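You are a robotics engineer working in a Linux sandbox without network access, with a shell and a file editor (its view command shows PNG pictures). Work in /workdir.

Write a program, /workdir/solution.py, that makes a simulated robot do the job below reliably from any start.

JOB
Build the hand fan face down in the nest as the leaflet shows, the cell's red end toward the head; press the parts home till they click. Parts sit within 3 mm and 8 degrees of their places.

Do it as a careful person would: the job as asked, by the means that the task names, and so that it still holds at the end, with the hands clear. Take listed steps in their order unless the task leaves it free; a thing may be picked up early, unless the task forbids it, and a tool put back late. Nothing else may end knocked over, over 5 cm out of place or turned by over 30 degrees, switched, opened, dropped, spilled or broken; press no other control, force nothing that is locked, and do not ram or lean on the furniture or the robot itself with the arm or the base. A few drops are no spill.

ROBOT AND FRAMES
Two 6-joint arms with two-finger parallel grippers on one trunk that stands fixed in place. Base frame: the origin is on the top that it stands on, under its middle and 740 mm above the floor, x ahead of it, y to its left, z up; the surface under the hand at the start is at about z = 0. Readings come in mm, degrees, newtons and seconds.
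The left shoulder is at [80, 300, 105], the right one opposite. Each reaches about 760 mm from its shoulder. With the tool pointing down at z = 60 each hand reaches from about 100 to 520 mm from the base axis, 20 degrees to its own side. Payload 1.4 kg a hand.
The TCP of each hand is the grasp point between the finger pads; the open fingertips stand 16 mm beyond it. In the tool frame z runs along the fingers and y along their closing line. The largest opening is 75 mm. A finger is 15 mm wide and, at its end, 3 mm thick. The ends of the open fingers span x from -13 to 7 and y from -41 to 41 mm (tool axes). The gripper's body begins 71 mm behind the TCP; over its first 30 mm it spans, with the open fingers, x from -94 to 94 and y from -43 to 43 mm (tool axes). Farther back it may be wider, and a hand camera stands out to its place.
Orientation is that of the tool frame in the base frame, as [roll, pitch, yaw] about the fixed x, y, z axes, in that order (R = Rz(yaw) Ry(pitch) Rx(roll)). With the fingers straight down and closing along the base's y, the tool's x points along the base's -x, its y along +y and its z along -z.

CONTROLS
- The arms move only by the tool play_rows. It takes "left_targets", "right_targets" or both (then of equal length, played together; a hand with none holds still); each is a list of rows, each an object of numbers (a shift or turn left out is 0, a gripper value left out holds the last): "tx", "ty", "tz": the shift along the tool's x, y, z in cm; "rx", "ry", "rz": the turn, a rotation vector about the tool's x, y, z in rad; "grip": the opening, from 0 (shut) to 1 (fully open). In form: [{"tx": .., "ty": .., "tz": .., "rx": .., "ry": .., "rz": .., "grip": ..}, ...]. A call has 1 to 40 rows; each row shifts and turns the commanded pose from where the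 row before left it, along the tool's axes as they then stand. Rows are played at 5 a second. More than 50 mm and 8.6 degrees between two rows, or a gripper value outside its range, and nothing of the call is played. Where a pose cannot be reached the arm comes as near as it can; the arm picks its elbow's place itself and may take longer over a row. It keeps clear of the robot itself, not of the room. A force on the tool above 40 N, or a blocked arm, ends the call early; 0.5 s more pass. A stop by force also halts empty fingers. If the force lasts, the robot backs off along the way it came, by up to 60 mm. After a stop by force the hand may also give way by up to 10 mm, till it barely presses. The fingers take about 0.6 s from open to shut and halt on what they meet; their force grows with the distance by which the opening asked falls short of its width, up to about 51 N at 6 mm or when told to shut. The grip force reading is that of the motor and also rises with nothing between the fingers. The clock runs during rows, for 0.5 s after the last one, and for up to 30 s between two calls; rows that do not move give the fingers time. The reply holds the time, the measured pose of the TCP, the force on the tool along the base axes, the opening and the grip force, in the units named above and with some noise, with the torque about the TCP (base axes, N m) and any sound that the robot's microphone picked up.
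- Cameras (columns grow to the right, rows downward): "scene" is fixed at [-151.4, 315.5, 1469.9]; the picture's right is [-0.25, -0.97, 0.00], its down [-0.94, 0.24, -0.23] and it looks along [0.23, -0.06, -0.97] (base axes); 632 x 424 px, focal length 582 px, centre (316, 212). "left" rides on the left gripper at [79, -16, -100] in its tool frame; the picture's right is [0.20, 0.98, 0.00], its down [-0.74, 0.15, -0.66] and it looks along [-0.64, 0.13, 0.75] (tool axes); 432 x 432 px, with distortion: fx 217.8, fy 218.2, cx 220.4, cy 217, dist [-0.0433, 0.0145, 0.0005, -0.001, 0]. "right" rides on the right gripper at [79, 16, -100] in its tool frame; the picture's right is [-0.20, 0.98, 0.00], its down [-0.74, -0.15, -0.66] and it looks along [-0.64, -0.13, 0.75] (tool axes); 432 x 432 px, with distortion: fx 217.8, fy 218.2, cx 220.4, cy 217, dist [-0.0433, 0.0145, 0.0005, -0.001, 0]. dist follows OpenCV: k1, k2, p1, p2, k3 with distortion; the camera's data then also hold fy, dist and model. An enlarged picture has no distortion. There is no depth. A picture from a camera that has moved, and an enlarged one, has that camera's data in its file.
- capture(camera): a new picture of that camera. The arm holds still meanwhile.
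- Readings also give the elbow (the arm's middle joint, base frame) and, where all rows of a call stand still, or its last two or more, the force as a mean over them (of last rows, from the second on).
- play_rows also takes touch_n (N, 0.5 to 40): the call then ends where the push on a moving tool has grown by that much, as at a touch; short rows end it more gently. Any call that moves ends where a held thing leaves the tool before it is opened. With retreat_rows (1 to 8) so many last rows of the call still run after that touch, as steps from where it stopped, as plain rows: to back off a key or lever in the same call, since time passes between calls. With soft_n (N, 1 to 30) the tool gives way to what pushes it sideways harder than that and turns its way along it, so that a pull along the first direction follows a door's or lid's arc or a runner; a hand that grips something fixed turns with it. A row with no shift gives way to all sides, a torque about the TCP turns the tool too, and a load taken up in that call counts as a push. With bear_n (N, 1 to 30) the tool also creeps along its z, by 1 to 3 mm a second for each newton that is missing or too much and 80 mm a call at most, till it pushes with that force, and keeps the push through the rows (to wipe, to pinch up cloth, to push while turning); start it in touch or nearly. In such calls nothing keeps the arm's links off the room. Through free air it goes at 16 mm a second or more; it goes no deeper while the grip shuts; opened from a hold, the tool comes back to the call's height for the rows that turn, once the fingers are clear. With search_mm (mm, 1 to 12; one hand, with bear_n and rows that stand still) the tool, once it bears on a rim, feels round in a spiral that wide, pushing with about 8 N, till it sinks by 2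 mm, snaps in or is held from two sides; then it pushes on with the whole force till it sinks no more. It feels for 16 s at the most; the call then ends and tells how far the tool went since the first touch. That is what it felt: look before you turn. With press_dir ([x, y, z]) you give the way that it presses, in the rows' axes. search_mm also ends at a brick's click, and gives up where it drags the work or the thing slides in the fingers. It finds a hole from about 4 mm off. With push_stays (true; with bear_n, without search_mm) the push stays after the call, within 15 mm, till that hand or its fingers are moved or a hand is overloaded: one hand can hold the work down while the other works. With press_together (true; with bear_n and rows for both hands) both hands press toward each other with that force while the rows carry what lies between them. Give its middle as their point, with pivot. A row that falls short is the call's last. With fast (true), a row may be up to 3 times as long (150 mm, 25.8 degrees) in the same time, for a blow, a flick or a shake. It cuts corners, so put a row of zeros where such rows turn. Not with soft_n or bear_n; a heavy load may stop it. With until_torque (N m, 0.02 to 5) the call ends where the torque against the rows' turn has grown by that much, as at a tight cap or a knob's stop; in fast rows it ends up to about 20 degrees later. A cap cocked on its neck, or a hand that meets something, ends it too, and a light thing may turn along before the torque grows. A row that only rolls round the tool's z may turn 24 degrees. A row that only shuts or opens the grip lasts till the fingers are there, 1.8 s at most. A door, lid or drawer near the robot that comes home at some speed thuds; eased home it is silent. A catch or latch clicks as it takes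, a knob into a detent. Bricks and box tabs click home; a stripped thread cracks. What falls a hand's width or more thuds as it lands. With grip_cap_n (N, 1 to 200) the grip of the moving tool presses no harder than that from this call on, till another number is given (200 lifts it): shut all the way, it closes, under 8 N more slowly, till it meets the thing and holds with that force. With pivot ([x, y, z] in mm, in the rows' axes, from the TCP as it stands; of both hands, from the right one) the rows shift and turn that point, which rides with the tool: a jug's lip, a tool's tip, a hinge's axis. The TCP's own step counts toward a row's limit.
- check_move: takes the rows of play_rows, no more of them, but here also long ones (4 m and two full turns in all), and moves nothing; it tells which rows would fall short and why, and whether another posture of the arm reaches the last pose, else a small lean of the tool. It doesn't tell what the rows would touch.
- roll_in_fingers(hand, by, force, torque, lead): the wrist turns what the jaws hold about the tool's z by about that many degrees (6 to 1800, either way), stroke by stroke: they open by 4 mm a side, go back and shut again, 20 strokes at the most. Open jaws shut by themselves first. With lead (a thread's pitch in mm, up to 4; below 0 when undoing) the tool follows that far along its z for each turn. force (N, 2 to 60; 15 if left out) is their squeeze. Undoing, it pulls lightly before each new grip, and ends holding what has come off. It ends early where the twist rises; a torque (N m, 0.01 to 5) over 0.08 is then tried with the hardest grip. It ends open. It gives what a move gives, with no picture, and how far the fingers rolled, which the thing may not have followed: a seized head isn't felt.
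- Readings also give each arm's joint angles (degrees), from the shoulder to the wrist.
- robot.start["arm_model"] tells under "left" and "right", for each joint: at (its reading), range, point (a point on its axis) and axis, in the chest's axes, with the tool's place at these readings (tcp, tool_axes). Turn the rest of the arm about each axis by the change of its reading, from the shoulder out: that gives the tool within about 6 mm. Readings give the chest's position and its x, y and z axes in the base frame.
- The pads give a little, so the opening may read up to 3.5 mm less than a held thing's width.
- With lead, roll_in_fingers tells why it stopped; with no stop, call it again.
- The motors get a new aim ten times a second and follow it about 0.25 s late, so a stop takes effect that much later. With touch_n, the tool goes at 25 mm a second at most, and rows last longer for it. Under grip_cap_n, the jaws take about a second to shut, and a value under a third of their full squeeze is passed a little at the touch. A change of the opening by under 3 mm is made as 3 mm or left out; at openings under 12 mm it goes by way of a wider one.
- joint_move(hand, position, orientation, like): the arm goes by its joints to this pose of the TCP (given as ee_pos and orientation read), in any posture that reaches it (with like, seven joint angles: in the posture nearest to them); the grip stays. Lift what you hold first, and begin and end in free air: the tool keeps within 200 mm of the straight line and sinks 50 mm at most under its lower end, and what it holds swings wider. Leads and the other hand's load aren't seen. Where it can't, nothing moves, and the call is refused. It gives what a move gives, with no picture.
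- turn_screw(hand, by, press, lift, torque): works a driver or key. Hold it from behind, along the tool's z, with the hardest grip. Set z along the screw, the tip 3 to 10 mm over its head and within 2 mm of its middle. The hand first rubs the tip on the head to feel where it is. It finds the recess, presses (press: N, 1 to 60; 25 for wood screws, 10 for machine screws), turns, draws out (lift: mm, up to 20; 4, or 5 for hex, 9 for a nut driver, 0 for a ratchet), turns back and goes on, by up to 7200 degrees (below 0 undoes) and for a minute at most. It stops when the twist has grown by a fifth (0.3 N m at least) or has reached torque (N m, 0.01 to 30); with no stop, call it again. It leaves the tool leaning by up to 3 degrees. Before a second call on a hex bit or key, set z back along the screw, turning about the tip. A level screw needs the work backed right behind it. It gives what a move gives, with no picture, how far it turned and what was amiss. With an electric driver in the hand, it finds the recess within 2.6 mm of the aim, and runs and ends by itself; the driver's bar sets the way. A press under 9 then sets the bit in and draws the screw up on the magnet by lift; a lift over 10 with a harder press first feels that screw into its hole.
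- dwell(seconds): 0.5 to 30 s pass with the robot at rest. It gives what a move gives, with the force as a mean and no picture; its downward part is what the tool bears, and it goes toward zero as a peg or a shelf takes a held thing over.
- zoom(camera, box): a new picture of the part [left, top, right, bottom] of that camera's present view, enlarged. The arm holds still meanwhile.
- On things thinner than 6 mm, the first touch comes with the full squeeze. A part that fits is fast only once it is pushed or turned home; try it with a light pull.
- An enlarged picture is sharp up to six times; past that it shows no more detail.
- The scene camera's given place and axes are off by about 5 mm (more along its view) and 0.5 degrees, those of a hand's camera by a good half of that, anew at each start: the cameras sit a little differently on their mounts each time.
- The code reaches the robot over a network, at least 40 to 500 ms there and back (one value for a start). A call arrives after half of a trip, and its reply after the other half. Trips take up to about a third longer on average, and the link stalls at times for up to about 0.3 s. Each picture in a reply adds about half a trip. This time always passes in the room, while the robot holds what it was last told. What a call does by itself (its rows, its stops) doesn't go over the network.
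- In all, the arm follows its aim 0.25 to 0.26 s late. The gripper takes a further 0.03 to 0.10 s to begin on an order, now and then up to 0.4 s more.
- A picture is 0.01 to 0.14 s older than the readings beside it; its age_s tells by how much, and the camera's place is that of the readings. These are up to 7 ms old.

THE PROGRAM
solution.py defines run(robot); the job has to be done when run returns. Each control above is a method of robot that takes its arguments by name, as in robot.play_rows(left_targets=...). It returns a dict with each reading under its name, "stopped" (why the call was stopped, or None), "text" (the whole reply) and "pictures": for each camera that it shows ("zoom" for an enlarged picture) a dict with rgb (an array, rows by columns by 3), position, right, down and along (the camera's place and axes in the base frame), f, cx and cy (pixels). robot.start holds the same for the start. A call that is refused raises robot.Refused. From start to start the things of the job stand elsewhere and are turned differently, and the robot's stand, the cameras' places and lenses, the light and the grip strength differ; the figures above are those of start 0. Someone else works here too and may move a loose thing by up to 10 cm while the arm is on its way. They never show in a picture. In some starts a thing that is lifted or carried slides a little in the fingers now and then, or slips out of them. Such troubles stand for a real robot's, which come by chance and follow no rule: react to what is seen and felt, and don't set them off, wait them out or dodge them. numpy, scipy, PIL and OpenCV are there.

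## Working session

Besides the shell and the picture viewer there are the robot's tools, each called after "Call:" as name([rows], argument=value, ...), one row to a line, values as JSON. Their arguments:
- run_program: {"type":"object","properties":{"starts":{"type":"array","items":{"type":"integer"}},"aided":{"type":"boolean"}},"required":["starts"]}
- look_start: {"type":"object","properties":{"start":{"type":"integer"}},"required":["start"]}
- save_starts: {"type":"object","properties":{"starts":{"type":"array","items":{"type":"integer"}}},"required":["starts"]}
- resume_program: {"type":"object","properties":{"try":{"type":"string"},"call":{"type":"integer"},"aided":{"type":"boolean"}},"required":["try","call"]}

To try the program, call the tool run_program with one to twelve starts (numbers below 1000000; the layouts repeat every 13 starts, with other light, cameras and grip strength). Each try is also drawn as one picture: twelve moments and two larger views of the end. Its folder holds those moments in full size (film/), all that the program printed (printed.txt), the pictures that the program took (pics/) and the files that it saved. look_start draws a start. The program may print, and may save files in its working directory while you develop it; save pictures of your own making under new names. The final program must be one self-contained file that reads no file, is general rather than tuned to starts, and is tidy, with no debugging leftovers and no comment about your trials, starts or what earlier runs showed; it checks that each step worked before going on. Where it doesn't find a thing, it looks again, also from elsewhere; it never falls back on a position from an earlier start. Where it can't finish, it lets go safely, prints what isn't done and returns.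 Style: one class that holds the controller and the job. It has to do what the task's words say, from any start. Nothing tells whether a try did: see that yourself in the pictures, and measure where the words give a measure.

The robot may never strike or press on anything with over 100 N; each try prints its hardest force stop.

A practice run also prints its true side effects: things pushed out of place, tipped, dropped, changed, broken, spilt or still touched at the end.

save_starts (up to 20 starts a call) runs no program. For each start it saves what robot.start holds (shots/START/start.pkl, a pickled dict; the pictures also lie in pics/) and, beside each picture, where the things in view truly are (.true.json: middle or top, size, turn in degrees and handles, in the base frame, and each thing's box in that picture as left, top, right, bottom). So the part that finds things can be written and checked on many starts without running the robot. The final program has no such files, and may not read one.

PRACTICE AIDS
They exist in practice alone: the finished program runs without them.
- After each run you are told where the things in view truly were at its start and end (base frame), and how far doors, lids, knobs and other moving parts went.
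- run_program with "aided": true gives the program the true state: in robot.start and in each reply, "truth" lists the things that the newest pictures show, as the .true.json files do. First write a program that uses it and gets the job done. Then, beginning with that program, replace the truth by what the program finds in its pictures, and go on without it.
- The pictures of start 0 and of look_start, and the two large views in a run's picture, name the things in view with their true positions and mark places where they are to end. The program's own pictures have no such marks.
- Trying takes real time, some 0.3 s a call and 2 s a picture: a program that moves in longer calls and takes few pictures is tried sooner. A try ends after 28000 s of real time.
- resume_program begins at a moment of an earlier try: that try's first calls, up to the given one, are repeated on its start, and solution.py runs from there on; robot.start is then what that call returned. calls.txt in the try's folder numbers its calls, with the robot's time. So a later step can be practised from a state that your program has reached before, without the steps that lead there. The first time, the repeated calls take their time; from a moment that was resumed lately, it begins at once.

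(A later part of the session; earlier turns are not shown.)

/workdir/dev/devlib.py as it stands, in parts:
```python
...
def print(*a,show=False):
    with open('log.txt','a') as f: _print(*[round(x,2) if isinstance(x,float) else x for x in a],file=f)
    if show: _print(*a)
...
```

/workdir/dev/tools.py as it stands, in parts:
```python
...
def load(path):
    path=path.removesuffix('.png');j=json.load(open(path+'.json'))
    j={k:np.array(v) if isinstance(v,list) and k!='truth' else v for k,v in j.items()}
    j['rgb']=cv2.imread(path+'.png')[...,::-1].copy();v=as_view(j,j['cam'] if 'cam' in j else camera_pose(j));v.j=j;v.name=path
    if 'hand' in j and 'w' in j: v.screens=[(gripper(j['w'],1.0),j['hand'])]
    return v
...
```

```bash
cd /workdir && wc -l src/* && cat src/c_models* && cat src/f_find*
```

```text
   148 src/a_geo.py
   308 src/b_vis.py
   224 src/c_models.py
   181 src/d_arm.py
   498 src/e_job.py
   213 src/f_find.py
   167 src/g_plan.py
   428 src/h_move.py
     4 src/z_run.py
  2171 total


# ---------------------------------------------------------------- models


def nest():
    plate = loft([[(-49.35 + e, -164.4 + e, z), (49.35 - e, -164.4 + e, z), (49.35 - e, 44.15 - e, z),
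                   (-49.35 + e, 44.15 - e, z)] for e, z in ((0, 8.9), (0, 9.3), (0.7, 10))])
    cheek = prism([(17.5, 22.9), (23.9, 22.9), (23.9, 30.7), (19.5, 33.1), (17.5, 30.4)], -118, -104.2, (0, 2, 1))
    return solid([plate, lathe([(30, 10), (37, 10), (37, 16.9), (31.8, 16.9), (30, 14.85)]),
                  box(-23.9, 23.9, -118, -104.2, 10, 22.9), *mirrored(cheek), box(-7.8, 7.8, -158, -148.3, 10, 32.15),
                  *[disc(4.2, 10, 12, (x, y), 12) for x in (-41.15, 41.15) for y in (-156.2, 35.7)]],
                 [box(-49.3, 49.3, -164.3, 44.1, 0, 8.9)])


PEDESTALS = (-50, 0, 50)


def pallet():
    return solid([box(-75, 75, -28, 28, 0, 5)], [box(x - 6, x + 6, -6, 6, 5, 14) for x in PEDESTALS])


def mast():
    pole = moved(disc(23, 0, 700), pose([0, 0, 90]) @ spin("y", -17))
    return solid([disc(53, 0, 68), disc(37, 68, 102), pole])


def housing():
    foot = [(27.55, 4.9), (25.4, 4.9), (25.4, 0), (28.3, 0), (29.5, 1.25)]
    rim = [(29.5, 26), (28.25, 26), (27.55, 24.7), (27.55, 22.1), (24.45, 22.1), (24.45, 20.3), (27.55, 20.3)]
    post = prism([(10.4, 6.25), (11.8, 6.25), (11.8, 11.95), (10.4, 10.65)], 7, 11.8, (0, 2, 1))
    return solid([lathe(foot + rim, -50.2, 230.2, 40), lathe(foot + [(29.5, 12.8), (27.55, 12.8)], 230.2, 309.8, 10),
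                  disc(18.05, 0, 6.25, sides=40), *repeated(mirrored(post), 4)])


def tile():
    return solid([box(-10.05, 10.05, -10.05, 10.05, 0.15, 3.85)])


def heat_sink():
    fins = [m for y, x in ((4, 8.6), (6, 7.4), (8, 5.2)) for m in mirrored(box(x, 10, y - 0.4, y + 0.4, 8.95, 9))]
    cup = lathe([(7.86, 3), (8.66, 3), (9.65, 8.95), (9.65, 9), (8.66, 9), (7.86, 7.95)], sides=32)
    return solid([box(-10, 10, -10, 10, 0, 2.95), cup, *repeated(fins, 4)], [tube(8, 9.55, 2.95, 8.9, sides=16)])


def motor():
    return solid([turned([(7, 0), (7.6, 0.6), (7.6, 2.45)]), disc(7.6, 2.45, 13.25), disc(0.9, 13.25, 21, sides=20)])


def rotor():
    blade = loft([[(r * np.cos(a), r * np.sin(a), 1.9 + 11.1 * s + e)
                   for r, e in ((8.3, -0.27), (12.5, -0.27), (19.25, -0.27), (19.25, 0.27), (12.5, 0.27), (8.3, 0.27))
                   for a in [np.radians(68.75 * s + 0.2 * (r - 19.25))]] for s in np.linspace(0, 1, 7)])
    return solid([turned([(8.97, 0.85), (8.97, 14.4), (8.22, 16.6)]), *repeated([blade], 5)])


def frame():
    pairs = [box(15.27, 17.05, -130.45, -21.5, 4.8, 13), box(9.82, 14.87, -113.25, -59.15, 2, 9.84),
             *[box(9.82, 14.87, y - 0.92, y + 0.92, 9.84, 11.87) for y in (-76.85, -93.8)],
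             *[box(13.93, 15.27, y - 3.9, y + 3.9, 9.84, 15.3) for y in (-58.15, -102.4)]]
    return solid([lathe([(23, 9), (27, 9), (27, 14.2), (26.35, 17), (23, 17)], -76.1, 256.1, 44),
                  tube(23, 27, 9, 12, first=256.1, last=283.9, sides=4), *[m for pair in pairs for m in mirrored(pair)],
                  box(-13.5, 13.5, -52.6, -27.15, 2, 8.6), box(-9, 9, -28.8, -27.6, 8.6, 11.55),
                  *[box(-3, 3, y - 0.3, y + 0.3, 4.8, 15.1) for y in (-53.35, -120.15)],
                  box(-15.27, 15.27, -121.6, -120.4, 2, 13), box(-10.2, 10.2, -124.57, -121.9, 9.1, 12.8),
                  box(-10.2, 10.2, -130.45, -127.5, 9.1, 12.8)],
                 [box(-15.27, 15.27, -130.35, -25, 1, 2), box(-10.1, 10.1, -130.35, -121.9, 2, 9.1)])


def board():
    return solid([box(-13, 13, -11, 11, 0, 1.05), box(-5.8, 5.8, -5.8, 5.8, 1.05, 9.2),
                  box(-12.15, -7.65, -3.95, 3.95, 1.05, 4.45), box(7.65, 12.5, -4.25, 4.25, 1.05, 3.9),
                  box(-5, 3, 7.2, 10.15, 1.05, 2.5)])


def cell():
    halves = [(8.4, -32.45), (9.2, -31.65), (9.2, 21.3)], [(9.2, 21.3), (9.2, 31.65), (8.4, 32.45)]
    return solid([moved(turned(profile), pose([0, 0, 9.2]) @ spin("x", -90)) for profile in halves])


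def clamp():
    return solid([box(-12.5, 12.5, -7.1, 7.1, 10.4, 11.4), *mirrored(box(9.9, 12.5, -7.1, 7.1, 0, 10.4))])


def wire_loop():
    """The line of light along the shiny wire. The pins count threefold, as it is they that have to fit."""
    bow = [(12.8 * np.cos(a), 11.9 * np.sin(a) - 1.4, 2) for a in np.linspace(np.pi, 2 * np.pi, 13)]
    pins = mirrored(wire([(8.7, 15.1, 2), (11.4, 15.1, 2)]))
    shape = solid([wire([(-12.8, 16, 2), *bow, (12.8, 16, 2)]), *pins * 3])
    shape.gleam = 1.1
    return shape


def shell():
    drum = lathe([(28.05, 0), (29.5, 0), (29.5, 31), (28.1, 31), (27.4, 30.15), (27.4, 24.3), (24.35, 24.3),
                  (24.35, 22.4), (28.05, 22.4)])
    steps = [box(-x, x, -124.5, -27.8, *z) for x, z in ((16.9, (0, 8)), (15.37, (8, 9.7)), (13.45, (9.7, 11.65)))]
    return solid([drum, *steps, box(-10.45, 10.45, -130.5, -124.5, 0, 11.65),
                  *mirrored(box(29.5, 30.65, -1.8, 1.8, -14.2, 13.15))])


def grille():
    return solid([tube(24.87, 27, 1.4, 4.2), turned([(7, 3.7), (7, 12), (6.05, 13)])])


def trim_ring():
    return solid([lathe([(24.33, 0.2), (26, 0.2), (26, 3.6), (29.5, 3.6), (29.5, 9.75), (28.4, 11), (26.3, 11),
                         (24.33, 8.3)])])


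TIP = 16.0
DOWN = pose(R=np.diag([-1.0, 1.0, -1.0]))
# Cross-sections of a finger: distance from its tip, back edge (tool x), inner and outer face (from the opening).
FINGER = np.array([(0, -6.3, 0, 2.5), (1, -7.2, 0, 3.05), (27, -28, 0.3, 7.6), (50, -49, 3, 17), (76, -94, 3, 27)])


def fingers(width, margin=0.0, sections=FINGER):
    m, w = margin, width / 2
    V, F = loft([[(x - m, w + a - m, z), (6.5 + m, w + a - m, z), (6.5 + m, w + b + m, z), (x - m, w + b + m, z)]
                 for d, x, a, b in sections for z in [TIP - d + m * (d == 0)]])
    return [(V, F), (V * [1, -1, 1], F[:, ::-1])]


def gripper(width, margin):
    return solid(fingers(width, margin) + [box(-94, 12, -70, 70, -95, -56), box(-80, 5, -45, 45, -200, -95)])


# ---------------------------------------------------------------- the parts, in the leaflet's order


def holds(tip, width, headings=(0,), leans=(0,), slack=9, squeeze=200, rest=np.eye(4)):
    """Grasps with the middle of the fingertips at a point of the part as it rests; at heading 0 they close along y."""
    return [SimpleNamespace(pose=inv(rest) @ pose(tip) @ spin("z", a) @ DOWN @ spin("y", lean) @ pose([0, 0, -TIP]),
                            width=width, opening=min(width + slack, 74), lean=abs(lean), squeeze=squeeze)
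            for a in headings for lean in leans]


def leaning(grasp, lean):
    """The grasp with the hand leaning further about its closing line, and a little higher for it."""
    T = pose([0, 0, 3.5 * abs(np.sin(np.radians(lean)))]) @ grasp.pose @ pose([0, 0, TIP]) @ spin("y", lean)
    return SimpleNamespace(**{**vars(grasp), "pose": T @ pose([0, 0, -TIP]), "lean": abs(lean)})


def narrowed(grasp):
    """The grasp for a tight spot."""
    return SimpleNamespace(**{**vars(grasp), "opening": grasp.width + 4})


def new_part(name, shape, period=360, catch=0, **more):
    """A thing that looks the same after each period of turn about its z.

    host, seat: the nest or the earlier part that takes it, and its place there. twist: how far it may sit turned.
    entries: heights above the seat at which it meets its guides, each with the shift toward the head that clears it.
    slot: middle and width of the mouth of a slot across the seat, which shows best where the seat is.
    slides: whether it may be worked on down along the guides where it stops on them.
    catch: height at which it waits to be clicked home. overhangs: whether that push is beyond the saddle.
    waits, play: its pose over the seat when let go, and how much that varies. slop: how far aside a push still helps.
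    short: height at which the fingers have to let go. release: height under which they may.
    grasps: holds to fit it with. handles: more holds to move it with. presses: where fingertips push it home.
    pushes: how often that is tried before it is taken out and set in anew.
    rests: how it can lie. raisers, shifters: holds to stand it up from its side, and to move it as it lies.
    tint: a colour test and points that pass it. near, fell: where it was lost, and the pose that it fell from.
    let_in: the way by which it came into its seat. removals: how often it had to be taken out again."""
    low, high = shape.V.min(0), shape.V.max(0)
    usual = dict(catch=catch, release=max(catch, 1.5) + 1, short=0, overhangs=False, twist=7, handles=[], pushes=3,
                 waits=np.eye(4), play=(0.4, 0.4, 3, 2, 2, 2), slop=2.5, rests=[np.eye(4)], tint=None, near=None,
                 slot=None, slides=True, fell=None, let_in=None, removals=0)
    return SimpleNamespace(name=name, shape=shape, period=period, turns=[spin("z", a) for a in range(0, 360, period)],
                           middle=(low + high) / 2, radius=np.linalg.norm(shape.V - (low + high) / 2, axis=1).max(),
                           **{**usual, **more})


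def new_parts():
    along, across, any_way = (0, 180), (90, 270), range(0, 360, 30)
    square, round_ = 90, 15
    side, slants = pose([0, 0, 7.6]) @ spin("x", 90), (0, 15, -15, 28, -28, 35, -35)
    return [
        new_part("front housing", housing(), host="nest", seat=(0, 0, 8.8), entries={7.7: 0}, twist=1.2,
                 grasps=holds((0, 0, 12), 59, (60, 75, 90, 105, 120, 240, 255, 270, 285, 300), (0, 15, -15), 14),
                 handles=holds((0, 0, 5), 59, (0, 30, 150, 180, 210, 330), slack=14),
                 presses=[holds((0, 0, 26), 55.5, (70, 90, 110, 250, 270, 290))]),
        new_part("cooler tile", tile(), square, host="front housing", seat=(0, 0, 6.25), entries={5.7: 0}, short=4.2,
                 release=7.3, tint=(pale, *grid([-3, 3], [-3, 3], [3.85])),
                 grasps=holds((0, 0, 1.3), 20), presses=[holds((0, 0, 4), 0)]),
        new_part("heat sink", heat_sink(), square, host="front housing", seat=(0, 0, 10.25), entries={2: 0}, catch=0.7,
                 grasps=holds((0, 0, 3.5), 20), presses=[holds((0, 0, 9), 15, (0, 30, 60))]),
        new_part("motor", motor(), round_, host="heat sink", seat=(0, 0, 3), entries={6: 0}, catch=2,
                 grasps=holds((0, 0, 7.5), 15), presses=[holds((0, 0, 13), 6)], rests=[np.eye(4), side],
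                 raisers=holds((0, -6, 5.6), 15, [90], [-31], rest=side)
                 + holds((0, -6, 5.6), 15, [270], [31], rest=side),
                 shifters=[hold for y in (-6, -10, -3) for hold in holds((0, y, 5.6), 15, across, slants, rest=side)]
                 + holds((0, -10.5, 4.5), 21, along, slants, squeeze=20, rest=side)),
        new_part("rotor", rotor(), 72, host="motor", seat=(0, 0, 14), entries={6.3: 0}, catch=2,
                 grasps=holds((0, 0, 13.3), 18, (0, 18, 36, 54)), presses=[holds((0, 0, 16.6), 0, (0, 36))]),
        new_part("frame", frame(), host="nest", seat=(0, 0, 23), entries={10: 0, 4.5: 0}, catch=1,
                 grasps=holds((0, -55, 6), 34, across, (0, 15, -15)),
                 handles=holds((0, -85, 6), 34, across) + holds((0, -30, 6), 34, across),
                 presses=[holds((0, 0, 17), 47, (60, 90, 120, 240, 270, 300))]),
        new_part("driver board", board(), host="frame", seat=(0, -40.8, 8.6), entries={6.5: 0, 3: -0.8}, catch=1.1,
                 release=2.2,
                 tint=(red, *grid([-10.3], [-2, 0, 2], [4.45])), presses=[holds((0, 0, 9.2), 0, any_way)],
                 grasps=holds((0, 0, 5.3), 11.6, across, slack=7) + holds((0, 0, 4), 11.6, along, slack=7)),
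        new_part("cell", cell(), host="frame", seat=(0, -86.7, 2), entries={13: 0.6, 10.3: -0.15}, catch=5,
                 tint=(red, *grid([-4, 0, 4], [26.5], [18])),
                 grasps=holds((0, 0, 7), 18, across), presses=[holds((0, 0, 18.4), 0, any_way)],
                 handles=holds((0, -22, 4), 18, across) + holds((0, 21, 4), 18, across) + holds((0, 0, 5), 65, along)),
        new_part("cell clamp", clamp(), 180, host="frame", seat=(0, -85.3, 9.84), entries={3: 1.1}, catch=1.3,
                 grasps=holds((0, 0, 5), 25, [90]), handles=holds((0, 0, 6), 14.2) + holds((0, 0, 8), 25, [90]),
                 tint=(red, *grid([-8, 0, 8], [-3, 3], [11.4])), presses=[holds((0, 0, 11.4), 0, any_way)]),
        new_part("wire loop", wire_loop(), host="frame", seat=(0, -141.2, 8.5), slot=((0, 15.15, 4.3), 2.9),
                 entries={3.3: -0.5}, slides=False, release=5.5, catch=2.2, pushes=2, overhangs=True, slop=1.4,
                 waits=pose([0, 0.3, 1.2]) @ spin("x", 4.5), play=(1, 1.5, 0.3, 1.5, 0.5, 2),
                 grasps=holds((0, -1, -0.5), 28.6, across, (0, 15, -15)) + holds((0, -1, 0.3), 28.6, across),
                 presses=[holds((0, 10.5, 4.3), 22.5, across)]),
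        new_part("back shell", shell(), host="frame", seat=(0, 0, 13), entries={14.5: 0, 5: 0}, catch=2.4,
                 rests=[pose([0, 0, 14.7]) @ spin("x", 6.3)],
                 grasps=holds((0, -66, 2), 33.8, [90], (0, -15), squeeze=12)
                 + holds((0, -48, 2), 33.8, [270], (0, 15, -15), squeeze=12),
                 handles=holds((0, -85, 2), 33.8, across, squeeze=12),
                 presses=[holds((0, 0, 31), 55.5, any_way), holds((0, -85, 11.65), 15, any_way)]),
        new_part("grille", grille(), round_, host="back shell", seat=(0, 0, 24.3), entries={7: 0},
                 grasps=holds((0, 0, 6.5), 14), presses=[holds((0, 0, 13), 0)]),
        new_part("trim ring", trim_ring(), round_, host="back shell", seat=(0, 0, 27.4), entries={4: 0}, catch=1.5,
                 grasps=holds((0, 0, 5), 59, slack=14, squeeze=20), presses=[holds((0, 0, 11), 52)])]

    # ------------------------------------------------------------ finding the parts

    def blobs(self, view):
        """Patches on the mat that nothing known accounts for, the largest first."""
        uv = np.stack(np.meshgrid(*map(np.arange, view.size)), -1)
        floor, bare = ground(view, uv), green(view)
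        scale = view.f / max(np.linalg.norm(floor[len(uv) // 2, len(uv) // 2] - view.T[:3, 3]), 1)
        brush = round_kernel(int(np.clip(2.5 * scale, 2, 8)))
        hidden = screened(view)
        hidden[[0, -1]] = hidden[:, [0, -1]] = 1
        known = self.no_mat[cells(floor)] | (np.linalg.norm(floor - view.T[:3, 3], axis=-1) > 700)
        for shape, T in [(self.mast, np.eye(4)), *self.standing()]:
            known |= silhouette(view, shape, T)
        dark = view.smooth.max(2) < 110
        for arm in self.arms:
            known |= dark & (np.abs(floor[..., :2] - arm.base) < (42, 106)).all(-1)
        hidden, known = cv2.dilate(hidden, round_kernel(3)), cv2.dilate(known, brush)
        odd = cv2.morphologyEx(np.uint8(~bare) & ~(hidden | known), cv2.MORPH_OPEN, np.ones((2, 2)))
        _, labels, stats, _ = cv2.connectedComponentsWithStats(cv2.morphologyEx(odd, cv2.MORPH_CLOSE, brush))
        found = []
        for k in 1 + np.flatnonzero(stats[1:, 4] > 20):
            mask = np.uint8(labels == k)
            centre, size = cv2.minEnclosingCircle(cv2.findNonZero(mask))
            point = ground(view, centre, 8)
            scale = pixels_per_mm(view, point)
            border = cv2.dilate(mask, round_kernel(2)) > mask
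            sized = 6 < size / scale < 130 and stats[k, 4] / scale ** 2 > 60
            if sized and known[border].mean() < 0.45 and bare[border].mean() > 0.3:
                found.append(SimpleNamespace(mask=mask > 0, centre=centre, point=point, radius=size / scale,
                                             cut=hidden[border].mean() > 0.03))
        return sorted(found, key=lambda blob: -blob.radius)

    def locate(self, view, part, poses, radius, sigma=(5, 5, 1.5, 1, 1, 6), screens=(), tries=4):
        """The best fit of a part near one of the poses."""
        cell = max(0.7, part.radius / 35, 1.3 * part.shape.gleam)
        guesses = search(view, part.shape, poses, radius, cell, screens, 4 * tries)
        guesses = [T for T in guesses if tinted(view, part, T)][:tries]
        return best_fit(view, part.shape, guesses, sigma, 1.2 * cell, screens, count=600)

    def lying_at(self, part, point, rest, height):
        """Poses of a part at rest with its middle over the point, turned every way."""
        middle = apply(rest, part.middle)
        period = part.period if upright(rest) else 360
        step = 15 if period == 15 else int(np.clip(150 / part.radius, 4, 10))
        over = pose([*-middle[:2], 0]) @ rest
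        return [pose([*point[:2], height]) @ spin("z", a) @ over for a in range(0, period, step)]

    def identify(self, view, blob):
        """Notes which thing the blob is and where that lies; tells whether it is a thing of the job."""
        bare, options = green(view), []
        for part in self.things.values():
            if part.name in self.built or not 0.6 < part.radius / blob.radius < 2:
                continue
            for rest in part.rests:
                point = ground(view, blob.centre, apply(rest, part.middle)[2])
                poses = self.lying_at(part, point, rest, 0)
                seen = self.locate(view, part, poses, 5 + 0.3 * part.radius, screens=self.fixed())
                if seen.met < 0.42 or abs(seen.T[2, 3] - rest[2, 3]) > 9:
                    continue
                covered = silhouette(view, part.shape, seen.T)
                hull = cv2.fillConvexPoly(covered * 0, cv2.convexHull(cv2.findNonZero(covered)), 1)
                explained = cv2.dilate(hull, round_kernel(5))[blob.mask].mean()
                filled = 1 - bare[covered > 0].mean()
                print("   ", part.name, "%.2f %.2f %.2f z%.1f" % (seen.met, explained, filled, seen.T[2, 3] - rest[2, 3])) #D
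                if explained > 0.7 and filled > 0.3:
                    T = at_height(view, part, seen.T, rest[2, 3])
                    options.append((seen.met + explained + filled / 2, part, T))
        if not options:
            return False
        score, part, T = max(options, key=lambda o: o[0])
        if part.name not in self.places or score > part.score - 0.15:
            self.places[part.name], part.score = T, score
            print("found", part.name, T[:3, 3], round(heading(T)), round(score, 2)) #D
        return True

    def fixed(self):
        return [(self.assembly, self.nest)]

    def scan(self, arm, tried):
        """Takes a wide look and a close one at everything new in it. What stays unclear is noted as a doubt."""
        view = self.look(arm)
        self.note_mat(view, 650)
        self.remap()
        self.keep(view, "wide") #D
        for blob in self.blobs(view):
            if blob.cut or sum(np.linalg.norm(blob.point - point) < 12 for point in tried) > 2:
                self.doubts.append((blob.point, blob.radius))
                continue
            near = self.look(arm, blob.point, 1.25 * blob.radius + 15)
            self.keep(near, "blob") #D
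            print("  blob", blob.point, round(blob.radius, 1)) #D
            tried.append(blob.point)
            close = [other for other in self.blobs(near) if np.linalg.norm(other.point - blob.point) < blob.radius]
            if close and not self.identify(near, close[0]):
                self.doubts.append((blob.point, blob.radius))
        if "pallet" in self.places:
            self.scan_pallet(arm, view)
        self.remap()
        for part in self.missing():
            if part.fell is not None and unscreened(view, part.near + grid([-30, 30], [-30, 30], [-15])).all():
                self.scan_heap(arm, part)

    def scan_pallet(self, arm, view):
        for point in apply(self.places["pallet"], grid(PEDESTALS, [0], [14])):
            missing = [part for part in self.missing() if part.name in ("cooler tile", "driver board", "wire loop")]
            if not missing or any(np.linalg.norm(T[:3, 3] - point) < 10 for T in self.places.values()):
                continue
            self.doubts.append((point, 20))
            if unscreened(view, point + grid([-20, 20], [-20, 20], [0])).all():
                near = self.look(arm, point, 30)
                self.keep(near, "pedestal") #D
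                fits = [(self.locate(near, part, self.lying_at(part, point, np.eye(4), 14), 8), part)
                        for part in missing]
                seen, part = max(fits, key=lambda f: f[0].met)
                print("  pedestal", [(f[1].name, round(float(f[0].met), 2)) for f in fits]) #D
                if seen.met > 0.46:
                    self.places[part.name], part.score = at_height(near, part, seen.T, 14), 2

    def scan_heap(self, arm, part):
        """Seeks a fallen part below where it fell: it may lie askew and on top of other things."""
        under = self.maps[0][cells(part.near + grid(range(-30, 31, 6), range(-30, 31, 6), [0]))]
        low, high = np.percentile(under[under < 80], (10, 90))
        view = self.look(arm, [*part.near[:2], (low + high) / 2 + part.middle[2]], part.radius + 45)
        self.keep(view, "heap " + part.name, near=part.near) #D
        nest_pose, _ = self.seat_in(view, part, np.eye(4), ())
        view = ignoring(view, [(self.assembly, nest_pose), *self.standing(without=("nest",))])
        lean, fell, options = min(20, 500 / part.radius), heading(part.fell), []
        tilts = [np.eye(4)] + [spin("z", a) @ spin("x", lean) @ spin("z", -a) for a in range(0, 360, 60)]
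        for level in np.arange(max(low, 0), high + 4, 5):
            poses = [pose(apply(T, part.middle)) @ tilt @ pose(-apply(T, part.middle)) @ T
                     for rest in part.rests for T in self.lying_at(part, part.near, rest, level)
                     if part.radius < 30 or abs(wrap(heading(T) - fell, part.period)) < 25 for tilt in tilts]
            seen = self.locate(view, part, poses, 40, (5, 5, 5, 8, 8, 6), tries=12)
            if seen.met > 0.42:
                T = landed(view, part, seen.T, self.maps[0])
                print("  heap", level, seen.met, seen.gain, seen.T[:3, 3], "landed", T[:3, 3], heading(T), T[2, 2]) #D
                options += [(seen.gain, T)] * bool(abs(T[2, 3] - seen.T[2, 3]) < 7)
        if options:
            self.places[part.name], part.score = max(options, key=lambda o: o[0])[1], 1.5
            self.remap()

    def missing(self):
        return [part for part in self.parts if part.name not in self.places and part.name not in self.built]

    def explained(self, point):
        """Whether a part is known to lie at the point."""
        boxes = [(self.things[name], apply(inv(T), point)) for name, T in self.places.items()
                 if name != "pallet" or point[2] < 13]
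        return any((np.abs(X - part.middle) < np.ptp(part.shape.V, axis=0) / 2 + 12).all() for part, X in boxes)

    def look_down_on(self, point, radius, before):
        """Brings a hand to where its camera sees the point steeply, and not from where it was seen before."""
        options = []
        for arm in self.arms:
            ring = point + min(radius + 10, 70) * np.array([(1, 0, 0), (0, 1, 0), (-1, 0, 0), (0, -1, 0)])
            for q in self.views_of(arm, ring, -0.15, 500):
                ray = (tool_pose(arm.build, q) @ arm.mount)[:3, 3] - point
                novelty = min([np.linalg.norm(ray + point - eye) for eye in before], default=150)
                merit = unit(ray)[2] - np.linalg.norm(ray) / 1500 + min(novelty, 150) / 500 - 0.1 * arm.parked
                options.append((merit, arm, tool_pose(arm.build, q)))
        for _, arm, T in sorted(options, key=lambda o: -o[0])[:3]:
            if self.reach(arm, T):
                self.grip(arm, 0)
                return arm
        return None

    def clear_up(self, wanted, tried):
        """Takes a better look at each doubtful place, twice at most, till the wanted parts are found."""
        visits = []
        while self.doubts and len(visits) < 16 and any(part.name not in self.places for part in wanted):
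            point, radius = self.doubts.pop(0)
            before = [eye for place, eye in visits if np.linalg.norm(place - point) < 45]
            if len(before) < 2 and not self.explained(point):
                print("doubt", point, radius) #D
                arm = self.look_down_on(point, radius, before)
                if arm:
                    visits.append((point, (self.hand(arm) @ arm.mount)[:3, 3]))
                    self.scan(arm, tried)
        self.doubts = []

    def survey(self):
        """Sweeps the hands' cameras over the bench till all parts are found."""
        tried = []
        for arm in self.arms:
            bearings = np.arange(-60, 101, 26) * arm.outward
            posts = [self.post(arm, b, 170, 150) for b in bearings]
            for T in posts + [self.post(arm, b, 250, 220, 24) for b in bearings[::-1]]:
                if self.missing() and self.airy(arm, joint_angles(arm.build, T), 12) and self.reach(arm, T):
                    self.grip(arm, 0)
                    self.scan(arm, tried)
            self.doubts.sort(key=lambda doubt: np.linalg.norm(doubt[0] - self.nest[:3, 3]))
            self.clear_up(self.missing(), tried)

    def forget(self, part, point, fell=None):
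        """Notes that a part has to be sought again, beginning at the point; it may have fallen from a pose."""
        part.near, part.fell, part.let_in = point, part.fell if fell is None else fell, None
        gone = [part.name]
        if point[2] > 10 and "pallet" in self.places and part.name in self.places:
            gone += [name for name, T in self.places.items() if name == "pallet" or abs(T[2, 3] - 14) < 0.1]
        self.places = {name: T for name, T in self.places.items() if name not in gone}

    def seek(self, part):
        """Looks for a part round where it last was, then all over the bench."""
        if part.near is not None:
            around = np.array([(0, 0), (80, 0), (0, 80), (-80, 0), (0, -80)])
            self.doubts = [(np.append(part.near[:2] + step, 8), 50) for step in around]
            self.clear_up([part], [])
        if part.name not in self.places and part.searches < 2:
            part.searches += 1
            self.survey()
        if part.name not in self.places:
            raise RuntimeError("the %s is not to be seen" % part.name)
```

```bash
cd /workdir && cat src/b_vis.py | sed -n 1,308p; cat tmp/t8.py; cat dev/off.py
```

```text
def solid(meshes, plain=()):
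    """Meshes joined into one shape, with the edges that a camera can see; those of plain meshes are left out."""
    marked, meshes = len(meshes), [*meshes, *plain]
    starts = np.cumsum([0] + [len(V) for V, _ in meshes])
    V = np.vstack([V for V, _ in meshes])
    F = np.vstack([F + s for (_, F), s in zip(meshes, starts)])
    a, b, c = V[F].transpose(1, 0, 2)
    normal = unit(np.cross(b - a, c - a))
    sides = np.sort(F[:, [0, 1, 1, 2, 2, 0]].reshape(-1, 2), axis=1)
    order = np.lexsort(sides.T)
    edges, beside = sides[order[::2]], order.reshape(-1, 2) // 3
    bend = np.abs((normal[beside[:, 0]] * normal[beside[:, 1]]).sum(1))
    keep = (bend < 0.99995) & (edges[:, 0] < starts[marked])
    return SimpleNamespace(V=V, F=F, normal=normal, edges=edges[keep], beside=beside[keep], sharp=bend[keep] < 0.93,
                           gleam=0)


def joined(items):
    """One shape made of (shape, pose) pairs."""
    vertices, faces = (np.cumsum([0] + [len(getattr(shape, key)) for shape, _ in items]) for key in "VF")
    pieces = [(apply(T, s.V), s.F + v, s.normal @ T[:3, :3].T, s.edges + v, s.beside + f, s.sharp)
              for (s, T), v, f in zip(items, vertices, faces)]
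    names = "V", "F", "normal", "edges", "beside", "sharp"
    return SimpleNamespace(gleam=0, **{name: np.concatenate(piece) for name, piece in zip(names, zip(*pieces))})


def facing(shape, eye):
    return ((eye - shape.V[shape.F[:, 0]]) * shape.normal).sum(1) > 0


def hides(shape, eye, points):
    """Which of the points lie behind the shape as seen from the eye."""
    a, b, c = (shape.V[shape.F[facing(shape, eye)]] - eye).transpose(1, 0, 2)
    volume = (a * np.cross(b, c)).sum(1)[:, None]
    rays = (points - eye).astype(np.float32)
    u, v, w = (rays @ (np.cross(p, q) / volume).T.astype(np.float32) for p, q in ((b, c), (c, a), (a, b)))
    beyond = 1 + 0.25 / np.linalg.norm(rays, axis=1, keepdims=True)
    return ((np.minimum(np.minimum(u, v), w) > 0) & (u + v + w > beyond)).any(1)


def outline(shape, eye, count):
    """Evenly spread points on the visible edges, as edge numbers and shares of their length."""
    front = facing(shape, eye)[shape.beside]
    seen = np.flatnonzero((front[:, 0] != front[:, 1]) | (shape.sharp & front[:, 0]))
    a, b = shape.V[shape.edges[seen]].transpose(1, 0, 2)
    length = np.linalg.norm(np.cross(b - a, unit(a - eye)), axis=1) + 1e-6
    ends = np.cumsum(length)
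    marks = (np.arange(count) + 0.5) * ends[-1] / count
    k = np.searchsorted(ends, marks)
    edge, share = seen[k], 1 - (ends[k] - marks) / length[k]
    free = ~hides(shape, eye, on_edges(shape, edge, share)[0])
    return edge[free], share[free]


def on_edges(shape, edge, share):
    a, b = shape.V[shape.edges[edge]].transpose(1, 0, 2)
    return a + share[:, None] * (b - a), unit(b - a)


# ---------------------------------------------------------------- pictures


def camera_pose(picture):
    axes = np.c_[picture["right"], picture["down"], picture["along"]]
    return pose(picture["position"], Rotation.from_matrix(axes).as_matrix())


def as_view(picture, T):
    """A picture without distortion, taken from the camera pose T."""
    rgb = picture["rgb"]
    return SimpleNamespace(T=T, rgb=rgb, f=picture["f"], c=np.array([picture["cx"], picture["cy"]]) - 0.5,
                           size=np.array(rgb.shape[1::-1]), smooth=cv2.GaussianBlur(np.float32(rgb), (0, 0), 0.7),
                           screens=[], responses={}, ignored=np.zeros(rgb.shape[:2], np.float32))


def project(view, points):
    X = apply(inv(view.T), points)
    return view.c + view.f * X[..., :2] / np.maximum(X[..., 2:], 1)


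def inside(view, uv, margin=3):
    return ((uv > margin) & (uv < view.size - 1 - margin)).all(-1)


def ground(view, uv, height=0):
    """Where the rays through these pixels meet a level plane."""
    rays = np.insert((np.asarray(uv) - view.c) / view.f, 2, 1, axis=-1) @ view.T[:3, :3].T
    return view.T[:3, 3] + rays * (height - view.T[2, 3]) / np.minimum(rays[..., 2:], -1e-3)


def sample(image, uv):
    uv = np.float32(uv)
    return cv2.remap(image, uv[..., 0], uv[..., 1], cv2.INTER_LINEAR, borderMode=cv2.BORDER_REPLICATE)


def pixels_per_mm(view, point):
    return view.f / max(apply(inv(view.T), point)[2], 1)


def unscreened(view, X, screens=()):
    """Which points are in the picture and behind none of the (shape, pose) screens."""
    uv = project(view, X).clip(-9, 9999)
    keep = inside(view, uv) & (sample(view.ignored, uv[None])[0] < 0.5 if len(X) else True)
    for screen, S in [*view.screens, *screens]:
        keep[keep] = ~hides(screen, apply(inv(S), view.T[:3, 3]), apply(inv(S), X[keep]))
    return keep


def visible(view, shape, T, screens, count):
    edge, share = outline(shape, apply(inv(T), view.T[:3, 3]), count)
    keep = unscreened(view, apply(T, on_edges(shape, edge, share)[0]), screens)
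    return edge[keep], share[keep]


def silhouette(view, shape, T):
    """Mask of the pixels that the shape covers."""
    mask = np.zeros(view.size[::-1], np.uint8)
    corners = apply(T, shape.V)[shape.F[facing(shape, apply(inv(T), view.T[:3, 3]))]]
    corners = corners[(apply(inv(view.T), corners)[..., 2] > 5).all(1)]
    for triangle in np.rint(project(view, corners)).astype(np.int32):
        cv2.fillConvexPoly(mask, triangle, 1)
    return mask


def ignoring(view, things):
    """The view with the edges of these (shape, pose) pairs left out of all fits."""
    ignored = np.zeros_like(view.ignored)
    for shape, T in things:
        X = apply(T, on_edges(shape, *visible(view, shape, T, (), 5000))[0])
        for u, v in np.rint(project(view, X)).astype(int):
            cv2.circle(ignored, (u, v), 2, 1, -1)
    return SimpleNamespace(**{**vars(view), "ignored": ignored, "responses": {}})


def green(view, clearly=0.07):
    r, g, b = view.smooth.transpose(2, 0, 1)
    return ((g - r) / (g + r + 10) > clearly) & (g > 0.95 * b)


def screened(view):
    """Mask of the pixels that the view's own hand covers."""
    mask = np.zeros(view.size[::-1], np.uint8)
    for shape, T in view.screens:
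        mask |= silhouette(view, shape, T)
    return mask


def red(r, g, b):
    return r - max(g, b) > 0.1 * (r + g + b + 30)


def pale(r, g, b):
    return min(r, g, b) > 85


def tinted(view, part, T):
    """Whether a part at T shows the colour that marks it."""
    if part.tint is None:
        return True
    test, *points = part.tint
    colours = sample(view.smooth, project(view, apply(T, points))[None])[0]
    return sum(test(*colour) for colour in colours) > len(points) / 2


def lines(view, X, along):
    """Pixels of edge points and the normals of the edges there."""
    uv = project(view, X)
    t = unit(project(view, X + 0.1 * along) - uv)
    return uv, np.stack([-t[..., 1], t[..., 0]], -1)


def match(view, uv, normal, spread, gleam):
    """Offset along the normal to the likeliest colour step for each edge point, and how much it counts.

    With a gleam (pixels) it seeks the middle of a bright line of that half width instead."""
    reach = int(2.5 * (spread + gleam)) + 4
    s = np.arange(-reach, reach + 1)
    line = uv[:, None] + s[:, None] * normal[:, None]
    side = normal[:, None, ::-1] * [1.5, -1.5]
    colour = sum(sample(view.smooth, line + k * side) for k in (-1, 0, 1)) / 3
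    if gleam:
        g = -0.5 * gleam ** 2 * ndimage.gaussian_filter1d(colour[..., 0], gleam, order=2, mode="nearest")[:, 1:-1]
    else:
        g = np.linalg.norm(colour[:, 2:] - colour[:, :-2], axis=2) / 2
    a, b, c = g[:, :-2], g[:, 1:-1], g[:, 2:]
    at = s[2:-2] + np.clip(0.5 * (a - c) / np.minimum(a - 2 * b + c, -1e-6), -0.5, 0.5)
    faint = np.minimum(2.5 + 0.045 * colour[:, 2:-2].mean(2), 8)
    weight = ((b > a) & (b >= c) & (b > 2)) * b / (b + faint) * np.exp(-0.5 * (at / spread) ** 2)
    best = np.arange(len(uv)), weight.argmax(1)
    return at[best], weight[best]


def slopes(view, X, normal, centre):
    """How far edge points move along their normals (pixels) for a shift and a turn about the centre."""
    Y = apply(inv(view.T), X)
    g = np.c_[normal, -(normal * Y[:, :2]).sum(1) / Y[:, 2]] * view.f / Y[:, 2:] @ view.T[:3, :3].T
    return np.c_[g, np.cross(X - centre, g)]


def responses(view, shrink):
    """For eight directions, how clearly an edge of that direction passes each pixel of a smaller copy."""
    if shrink not in view.responses:
        small = cv2.resize(view.smooth, None, fx=1 / shrink, fy=1 / shrink, interpolation=cv2.INTER_AREA)
        gx, gy = (cv2.Sobel(small, cv2.CV_32F, *d, scale=1 / 8) for d in ((1, 0), (0, 1)))
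        g = [np.linalg.norm(gx * np.float32(np.cos(a)) + gy * np.float32(np.sin(a)), axis=2)
             for a in np.arange(8) * np.pi / 8]
        heed = 1 - 0.7 * cv2.resize(view.ignored, small.shape[1::-1], interpolation=cv2.INTER_AREA)
        view.responses[shrink] = [cv2.GaussianBlur(heed * (g[k] - g[k - 4]).clip(0) / (g[k] + 6), (0, 0), 0.8)
                                  for k in range(8)]
    return view.responses[shrink]


def search(view, shape, poses, radius, cell, screens=(), keep=4):
    """The best fitting few of the poses, each shifted level by up to the radius."""
    scale = pixels_per_mm(view, poses[0][:3, 3])
    shrink = max(1, round(cell * scale))
    n = int(min(radius * scale / shrink + 1, 150))
    maps = [cv2.copyMakeBorder(m, n, n, n, n, cv2.BORDER_CONSTANT, value=float(m.mean()))
            for m in responses(view, shrink)]
    found = []
    for T in poses:
        X, along = on_edges(shape, *visible(view, shape, T, screens, 350))
        if len(X) < 15:
            continue
        X = apply(T, X)
        uv, normal = lines(view, X, along @ T[:3, :3].T)
        kinds = np.round(np.arctan2(normal[:, 1], normal[:, 0]) * 8 / np.pi).astype(int) % 8
        cells = np.clip((uv + 0.5) / shrink, 0, np.array(maps[0].shape[::-1]) - 2 * n - 1).astype(int)
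        score = sum(maps[k][v:v + 2 * n + 1, u:u + 2 * n + 1] for k, (u, v) in zip(kinds, cells)) / (len(X) + 10)
        middle = X.mean(0)
        for _ in range(2):
            _, best, _, at = cv2.minMaxLoc(score)
            cv2.circle(score, at, 3, 0, -1)
            shift = ground(view, project(view, middle) + (np.array(at) - n) * shrink, middle[2]) - middle
            found.append((best, pose(shift) @ T))
    return [T for _, T in sorted(found, key=lambda f: -f[0])[:keep]]


def spread_of(sigma, axes=np.eye(4)):
    """Covariance for deviations given in mm and degrees along and about the axes of a pose."""
    R = np.kron(np.eye(2), axes[:3, :3])
    return R @ np.diag(np.r_[sigma[:3], np.radians(sigma[3:])] ** 2) @ R.T


def fit(sights, T, sigma, reach, screens=(), expected=None, count=700, bloom=0.05):
    """Pose that lays each (view, shape) pair's edges on its picture, from up to reach (mm) off.

    It is held to the expected pose by sigma. Edges may all lie wide or narrow by the bloom (mm), so size alone
    does not settle the distance. Gives the pose T, its covariance (spread), the share of the edges that were met,
    and as gain the length of edge that was met beyond chance."""
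    expected = T if expected is None else expected
    firm = np.linalg.inv(spread_of(sigma) if np.ndim(sigma) == 1 else sigma)
    view, shape = sights[0]
    scale = pixels_per_mm(view, apply(T, shape.V.mean(0)))
    finest = max(1.2, 0.45 * shape.gleam * scale)
    widest = max(reach * scale, finest + 0.8)
    for spread in np.geomspace(widest, finest, 2 + int(np.log(widest / finest) / 0.5)):
        marks = [(view, shape, *on_edges(shape, *visible(view, shape, T, screens, count))) for view, shape in sights]
        marks = [m for m in marks if len(m[2]) > 5]
        if not marks:
            return SimpleNamespace(T=T, met=0.0, gain=0.0, spread=np.linalg.inv(firm))
        for _ in range(3):
            H, b, met, gain = np.pad(firm, (0, 1)), np.append(firm @ offset(T, expected), 0), [], 0
            H[6, 6] = (bloom + 0.2 * sights[0][1].gleam) ** -2
            for view, shape, X, along in marks:
                X, scale = apply(T, X), pixels_per_mm(view, T[:3, 3])
                uv, normal = lines(view, X, along @ T[:3, :3].T)
                away, weight = match(view, uv, normal, spread, shape.gleam * scale)
                J, arms = slopes(view, X, normal, T[:3, 3]), X - X.mean(0)
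                J = np.c_[J, (J[:, :3] * arms).sum(1) / np.linalg.norm(arms, axis=1).mean()]
                met.append(weight)
                gain += (weight - 0.25).sum() * np.median(np.linalg.norm(np.diff(uv, axis=0), axis=1)) / scale
                weight = weight / (spread ** 2 + 2 * away ** 2) * 250 / count
                H += J.T @ (J * weight[:, None])
                b += J.T @ (away * weight)
            T = nudged(T, np.linalg.solve(H, b)[:6])
    met = np.concatenate(met)
    return SimpleNamespace(T=T, met=met.sum() / (len(met) + 10), gain=gain, spread=np.linalg.inv(H)[:6, :6])


def best_fit(view, shape, guesses, *args, **more):
    """The best of the fits that begin at the guesses."""
    fits = [fit([(view, shape)], T, *args, **more) for T in guesses]
    return max(fits, key=lambda f: f.gain, default=SimpleNamespace(T=None, met=0.0, gain=-np.inf))


def likelier(usual, unusual, margin):
    """The usual fit, unless the unusual one explains the picture clearly better."""
    better = unusual.met > max(0.4, usual.met + margin) and unusual.gain > 1.2 * max(usual.gain, 0) + 3
    return unusual if better else usual


def dark_band(view, T, width):
    """How far along the y of a pose a dark band of the given width lies in the picture, within 2 mm."""
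    steps, n = np.arange(-2 - width / 2, 2 + width / 2, 0.05), round(width / 0.05)
    strip = np.array([grid(np.arange(-6, 6.1, 0.4), [y], [0]) for y in steps])
    shade = sample(view.smooth, project(view, apply(T, strip))).mean((1, 2))
    slope = ndimage.gaussian_filter1d(np.log(shade + 1), 4, order=1)
    contrast = slope[n:] - slope[:-n]
    return steps[contrast.argmax()] + width / 2 if contrast.max() > 0.012 else 0


def at_height(view, part, T, height):
    """The pose T moved along the line of sight till it has the given height."""
    ray = apply(T, part.middle) - view.T[:3, 3]
    return pose(ray * (height - T[2, 3]) / ray[2]) @ T
exec(open('/workdir/dev/off.py').read())
def rawview(J,arm,png,width):
    j=json.load(open(png[:-4]+'.json'));j['rgb']=cv2.imread(png)[...,::-1]
    m0=inv(tool_pose(arm.given,arm.home))@camera_pose(arm.lens)
    arm.q=joint_angles(arm.given,camera_pose(j)@inv(m0));arm.play=np.zeros(6);arm.width=width
    v=as_view(j,J.hand(arm)@arm.mount);v.screens=[(gripper(width,1.0),J.hand(arm))];return v
if __name__=='__main__':
    J=off(glob.glob('runs/091_start104/cp_*over_cell.pk')[0]);arm=[a for a in J.arms if a.side=='left'][0];load=arm.load;part=load.part
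    J.keep=J.drawn=lambda *a,**k:None
    P='runs/090_start104/pics/%d_zoom.png'
    nominal=inv(load.grasp.pose)
    def held(n,hover):
        v=rawview(J,arm,P%n,16.7)
        ps=[J.hand(arm)@nominal@pose([0,0,9])@spin('x',a)@pose([0,0,-9]) for a in range(-15,16,3)]
        s=best_fit(v,part.shape,search(v,part.shape,ps,4,.5,keep=4),spread_of((3,1,2,6,6,6)),.8,bloom=.1)
        _print(n,'held vs nominal',offset(np.eye(4),inv(J.hand(arm)@nominal)@s.T)*[1,1,1,57,57,57],round(s.met,2),end='')
        if hover:
            with open('/dev/null','w') as f:
                import contextlib
                with contextlib.redirect_stdout(f): _,seat=J.seat_in(v,part,load.seat,[(part.shape,s.T)])
            _print('  vs seat',offset(np.eye(4),inv(seat)@s.T)*[1,1,1,57,57,57],end='')
        _print()
    def placed(n):
        v=rawview(J,arm,P%n,0);J.look=lambda *a:v;_print(n,end='');si=J.seat_in
        import contextlib
        def q(*a):
            with contextlib.redirect_stdout(open('/dev/null','w')): return si(*a)
        J.seat_in=q;J.inspect(arm,part,load.seat);J.seat_in=si
    for n,k in [(607,0),(610,1),(613,1),(633,2),(646,0),(649,1),(652,1),(676,2),(696,2),(709,0),(712,1),(715,1),(742,2),(758,2),(776,2),(791,2),(804,0),(808,1),(811,1),(838,2),(849,0),(853,1),(856,1),(882,2),(894,0),(897,1),(901,1),(922,2),(941,2)]:
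        placed(n) if k==2 else held(n,k)
# offline access to a checkpoint: J=off(path)
import glob,types
exec(''.join(open(f).read() for f in sorted(glob.glob('/workdir/src/[a-y]_*.py')))+open('/workdir/dev/devlib.py').read())
print=_print
def off(path):
    n,d,start=pickle.load(open(path,'rb'))
    return restore(types.SimpleNamespace(start=start,Refused=Exception),path)
def myview(png):
    j=json.load(open(png[:-4]+'.json'));v=as_view(dict(rgb=cv2.imread(png)[...,::-1],f=j['f'],cx=j['cx'],cy=j['cy']),np.array(j['cam']))
    if 'hand' in j: v.screens=[(gripper(j['w'],1.0),np.array(j['hand']))]
    v.j={k:np.array(x) for k,x in j.items()};return v
```

```bash
cd /workdir && ls runs/092_start110/pics/*.png | sed 's/.*\///' | sort -n | head -120 | tr '\n' ' '; echo; ls runs/092_start110; head -c 600 runs/092_start110/pics/962_zoom.json; echo; head -30 runs/092_start110/calls.txt | cut -c1-200
```

```text
000_left.png 000_right.png 000_scene.png 006_zoom.png 007_zoom.png 013_zoom.png 016_zoom.png 018_zoom.png 022_zoom.png 026_zoom.png 029_zoom.png 033_zoom.png 036_zoom.png 040_zoom.png 044_zoom.png 047_zoom.png 055_zoom.png 058_zoom.png 061_zoom.png 064_zoom.png 068_zoom.png 072_zoom.png 076_zoom.png 079_zoom.png 083_zoom.png 087_zoom.png 091_zoom.png 098_zoom.png 100_zoom.png 102_zoom.png 105_zoom.png 109_zoom.png 112_zoom.png 114_zoom.png 116_zoom.png 121_zoom.png 123_zoom.png 125_zoom.png 128_zoom.png 130_zoom.png 134_zoom.png 136_zoom.png 141_zoom.png 143_zoom.png 148_zoom.png 152_zoom.png 156_zoom.png 161_zoom.png 165_zoom.png 170_zoom.png 174_zoom.png 176_zoom.png 181_zoom.png 185_zoom.png 187_zoom.png 189_zoom.png 191_zoom.png 196_zoom.png 200_zoom.png 202_zoom.png 205_zoom.png 209_zoom.png 214_zoom.png 216_zoom.png 222_zoom.png 224_zoom.png 230_zoom.png 234_zoom.png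 240_zoom.png 242_zoom.png 244_zoom.png 249_zoom.png 254_zoom.png 259_zoom.png 263_zoom.png 268_zoom.png 274_zoom.png 276_zoom.png 281_zoom.png 287_zoom.png 292_zoom.png 296_zoom.png 300_zoom.png 304_zoom.png 308_zoom.png 311_zoom.png 315_zoom.png 319_zoom.png 323_zoom.png 327_zoom.png 331_zoom.png 336_zoom.png 340_zoom.png 344_zoom.png 348_zoom.png 352_zoom.png 357_zoom.png 361_zoom.png 363_zoom.png 367_zoom.png 373_zoom.png 380_zoom.png 383_zoom.png 386_zoom.png 407_zoom.png 411_zoom.png 422_zoom.png 425_zoom.png 428_zoom.png 437_zoom.png 442_zoom.png 451_zoom.png 454_zoom.png 457_zoom.png 475_zoom.png 487_zoom.png 496_zoom.png 499_zoom.png 508_zoom.png 520_zoom.png 
calls.txt
film
film.png
pics
printed.txt
solution.py
{"position": [331.6, -367.2, 211.7], "right": [0.914, -0.394, 0.0967], "down": [-0.3399, -0.6136, 0.7127], "along": [-0.2213, -0.6843, -0.6947], "f": 211.3, "cx": 219.7, "cy": 217.2, "age_s": 0.038}
1 2.2 s play_rows
2 4.3 s play_rows
3 7.5 s play_rows
4 10.7 s play_rows
5 10.9 s zoom
6 13.8 s zoom
7 18.2 s play_rows
8 19.6 s play_rows
9 20.5 s play_rows
10 20.7 s zoom
11 22.2 s play_rows
12 23.1 s play_rows
13 23.3 s zoom
14 24.4 s play_rows
15 24.6 s zoom
16 26.1 s play_rows
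17 27.4 s play_rows
18 27.7 s zoom
19 30.7 s play_rows
20 31.6 s play_rows
21 31.8 s zoom
22 34.2 s play_rows
23 35.1 s play_rows
24 35.5 s zoom
25 38.4 s play_rows
26 39.3 s play_rows
27 39.6 s zoom
28 42.4 s play_rows
29 43.4 s play_rows
30 43.6 s zoom
```

```bash
cd /workdir && cat > tmp/t11.py <<'E'
import sys,glob,json,numpy as np,cv2
run=sys.argv[1];P=np.array(eval(sys.argv[2]),float);out=[]
for f in sorted(glob.glob(f'runs/{run}/pics/*_zoom.json'),key=lambda f:int(f.split('/')[-1].split('_')[0])):
    j=json.load(open(f));d=P-j['position'];z=d@j['along']
    if z<10: continue
    u=j['cx']+j['f']*(d@j['right'])/z;v=j['cy']+j['f']*(d@j['down'])/z
    im=cv2.imread(f[:-5]+'.png')
    if 0<u<im.shape[1] and 0<v<im.shape[0] and j['f']>400:
        out.append(f[:-5]+'.png');print(f.split('/')[-1],round(u),round(v),round(j['f']),round(z))
open('tmp/list.txt','w').write(' '.join(out))
E
python3 tmp/t11.py 092_start110 "[119,-80,6]"; cat tmp/mont.py
```

```text
006_zoom.json 410 294 582 1391
047_zoom.json 15 312 458 445
102_zoom.json 246 244 1270 349
189_zoom.json 211 264 1244 304
205_zoom.json 220 251 1252 297
734_zoom.json 249 248 1272 350
791_zoom.json 211 263 1245 307
812_zoom.json 207 220 1291 257
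969_zoom.json 246 247 1272 349
1026_zoom.json 219 262 1244 304
1047_zoom.json 184 215 1187 233
1058_zoom.json 430 272 434 199
import sys,numpy as np,cv2
def mont(files,out,cols=3,size=None,label=True):
    a=[]
    for f in files:
        im=cv2.imread(f) if isinstance(f,str) else f
        if size: im=cv2.resize(im,(int(im.shape[1]*size/im.shape[0]),size),interpolation=cv2.INTER_CUBIC if size>im.shape[0] else cv2.INTER_AREA)
        if label and isinstance(f,str): cv2.putText(im,f.split('/')[-1][:-4],(3,14),0,.45,(0,255,255),1)
        a.append(im)
    H=max(i.shape[0] for i in a);W=max(i.shape[1] for i in a)
    rows=(len(a)+cols-1)//cols
    o=np.zeros((rows*H,cols*W,3),np.uint8)
    for k,i in enumerate(a): o[k//cols*H:k//cols*H+i.shape[0],k%cols*W:k%cols*W+i.shape[1]]=i
    cv2.imwrite(out,o)
if __name__=='__main__':
    mont(sys.argv[4:],sys.argv[1],int(sys.argv[2]),int(sys.argv[3]) or None)
```

```bash
cd /workdir && P=runs/092_start110/pics; python3 tmp/mont.py tmp/m.png 3 360 $P/102_zoom.png $P/189_zoom.png $P/205_zoom.png $P/812_zoom.png $P/969_zoom.png $P/1047_zoom.png
```

```text
(no output)
```

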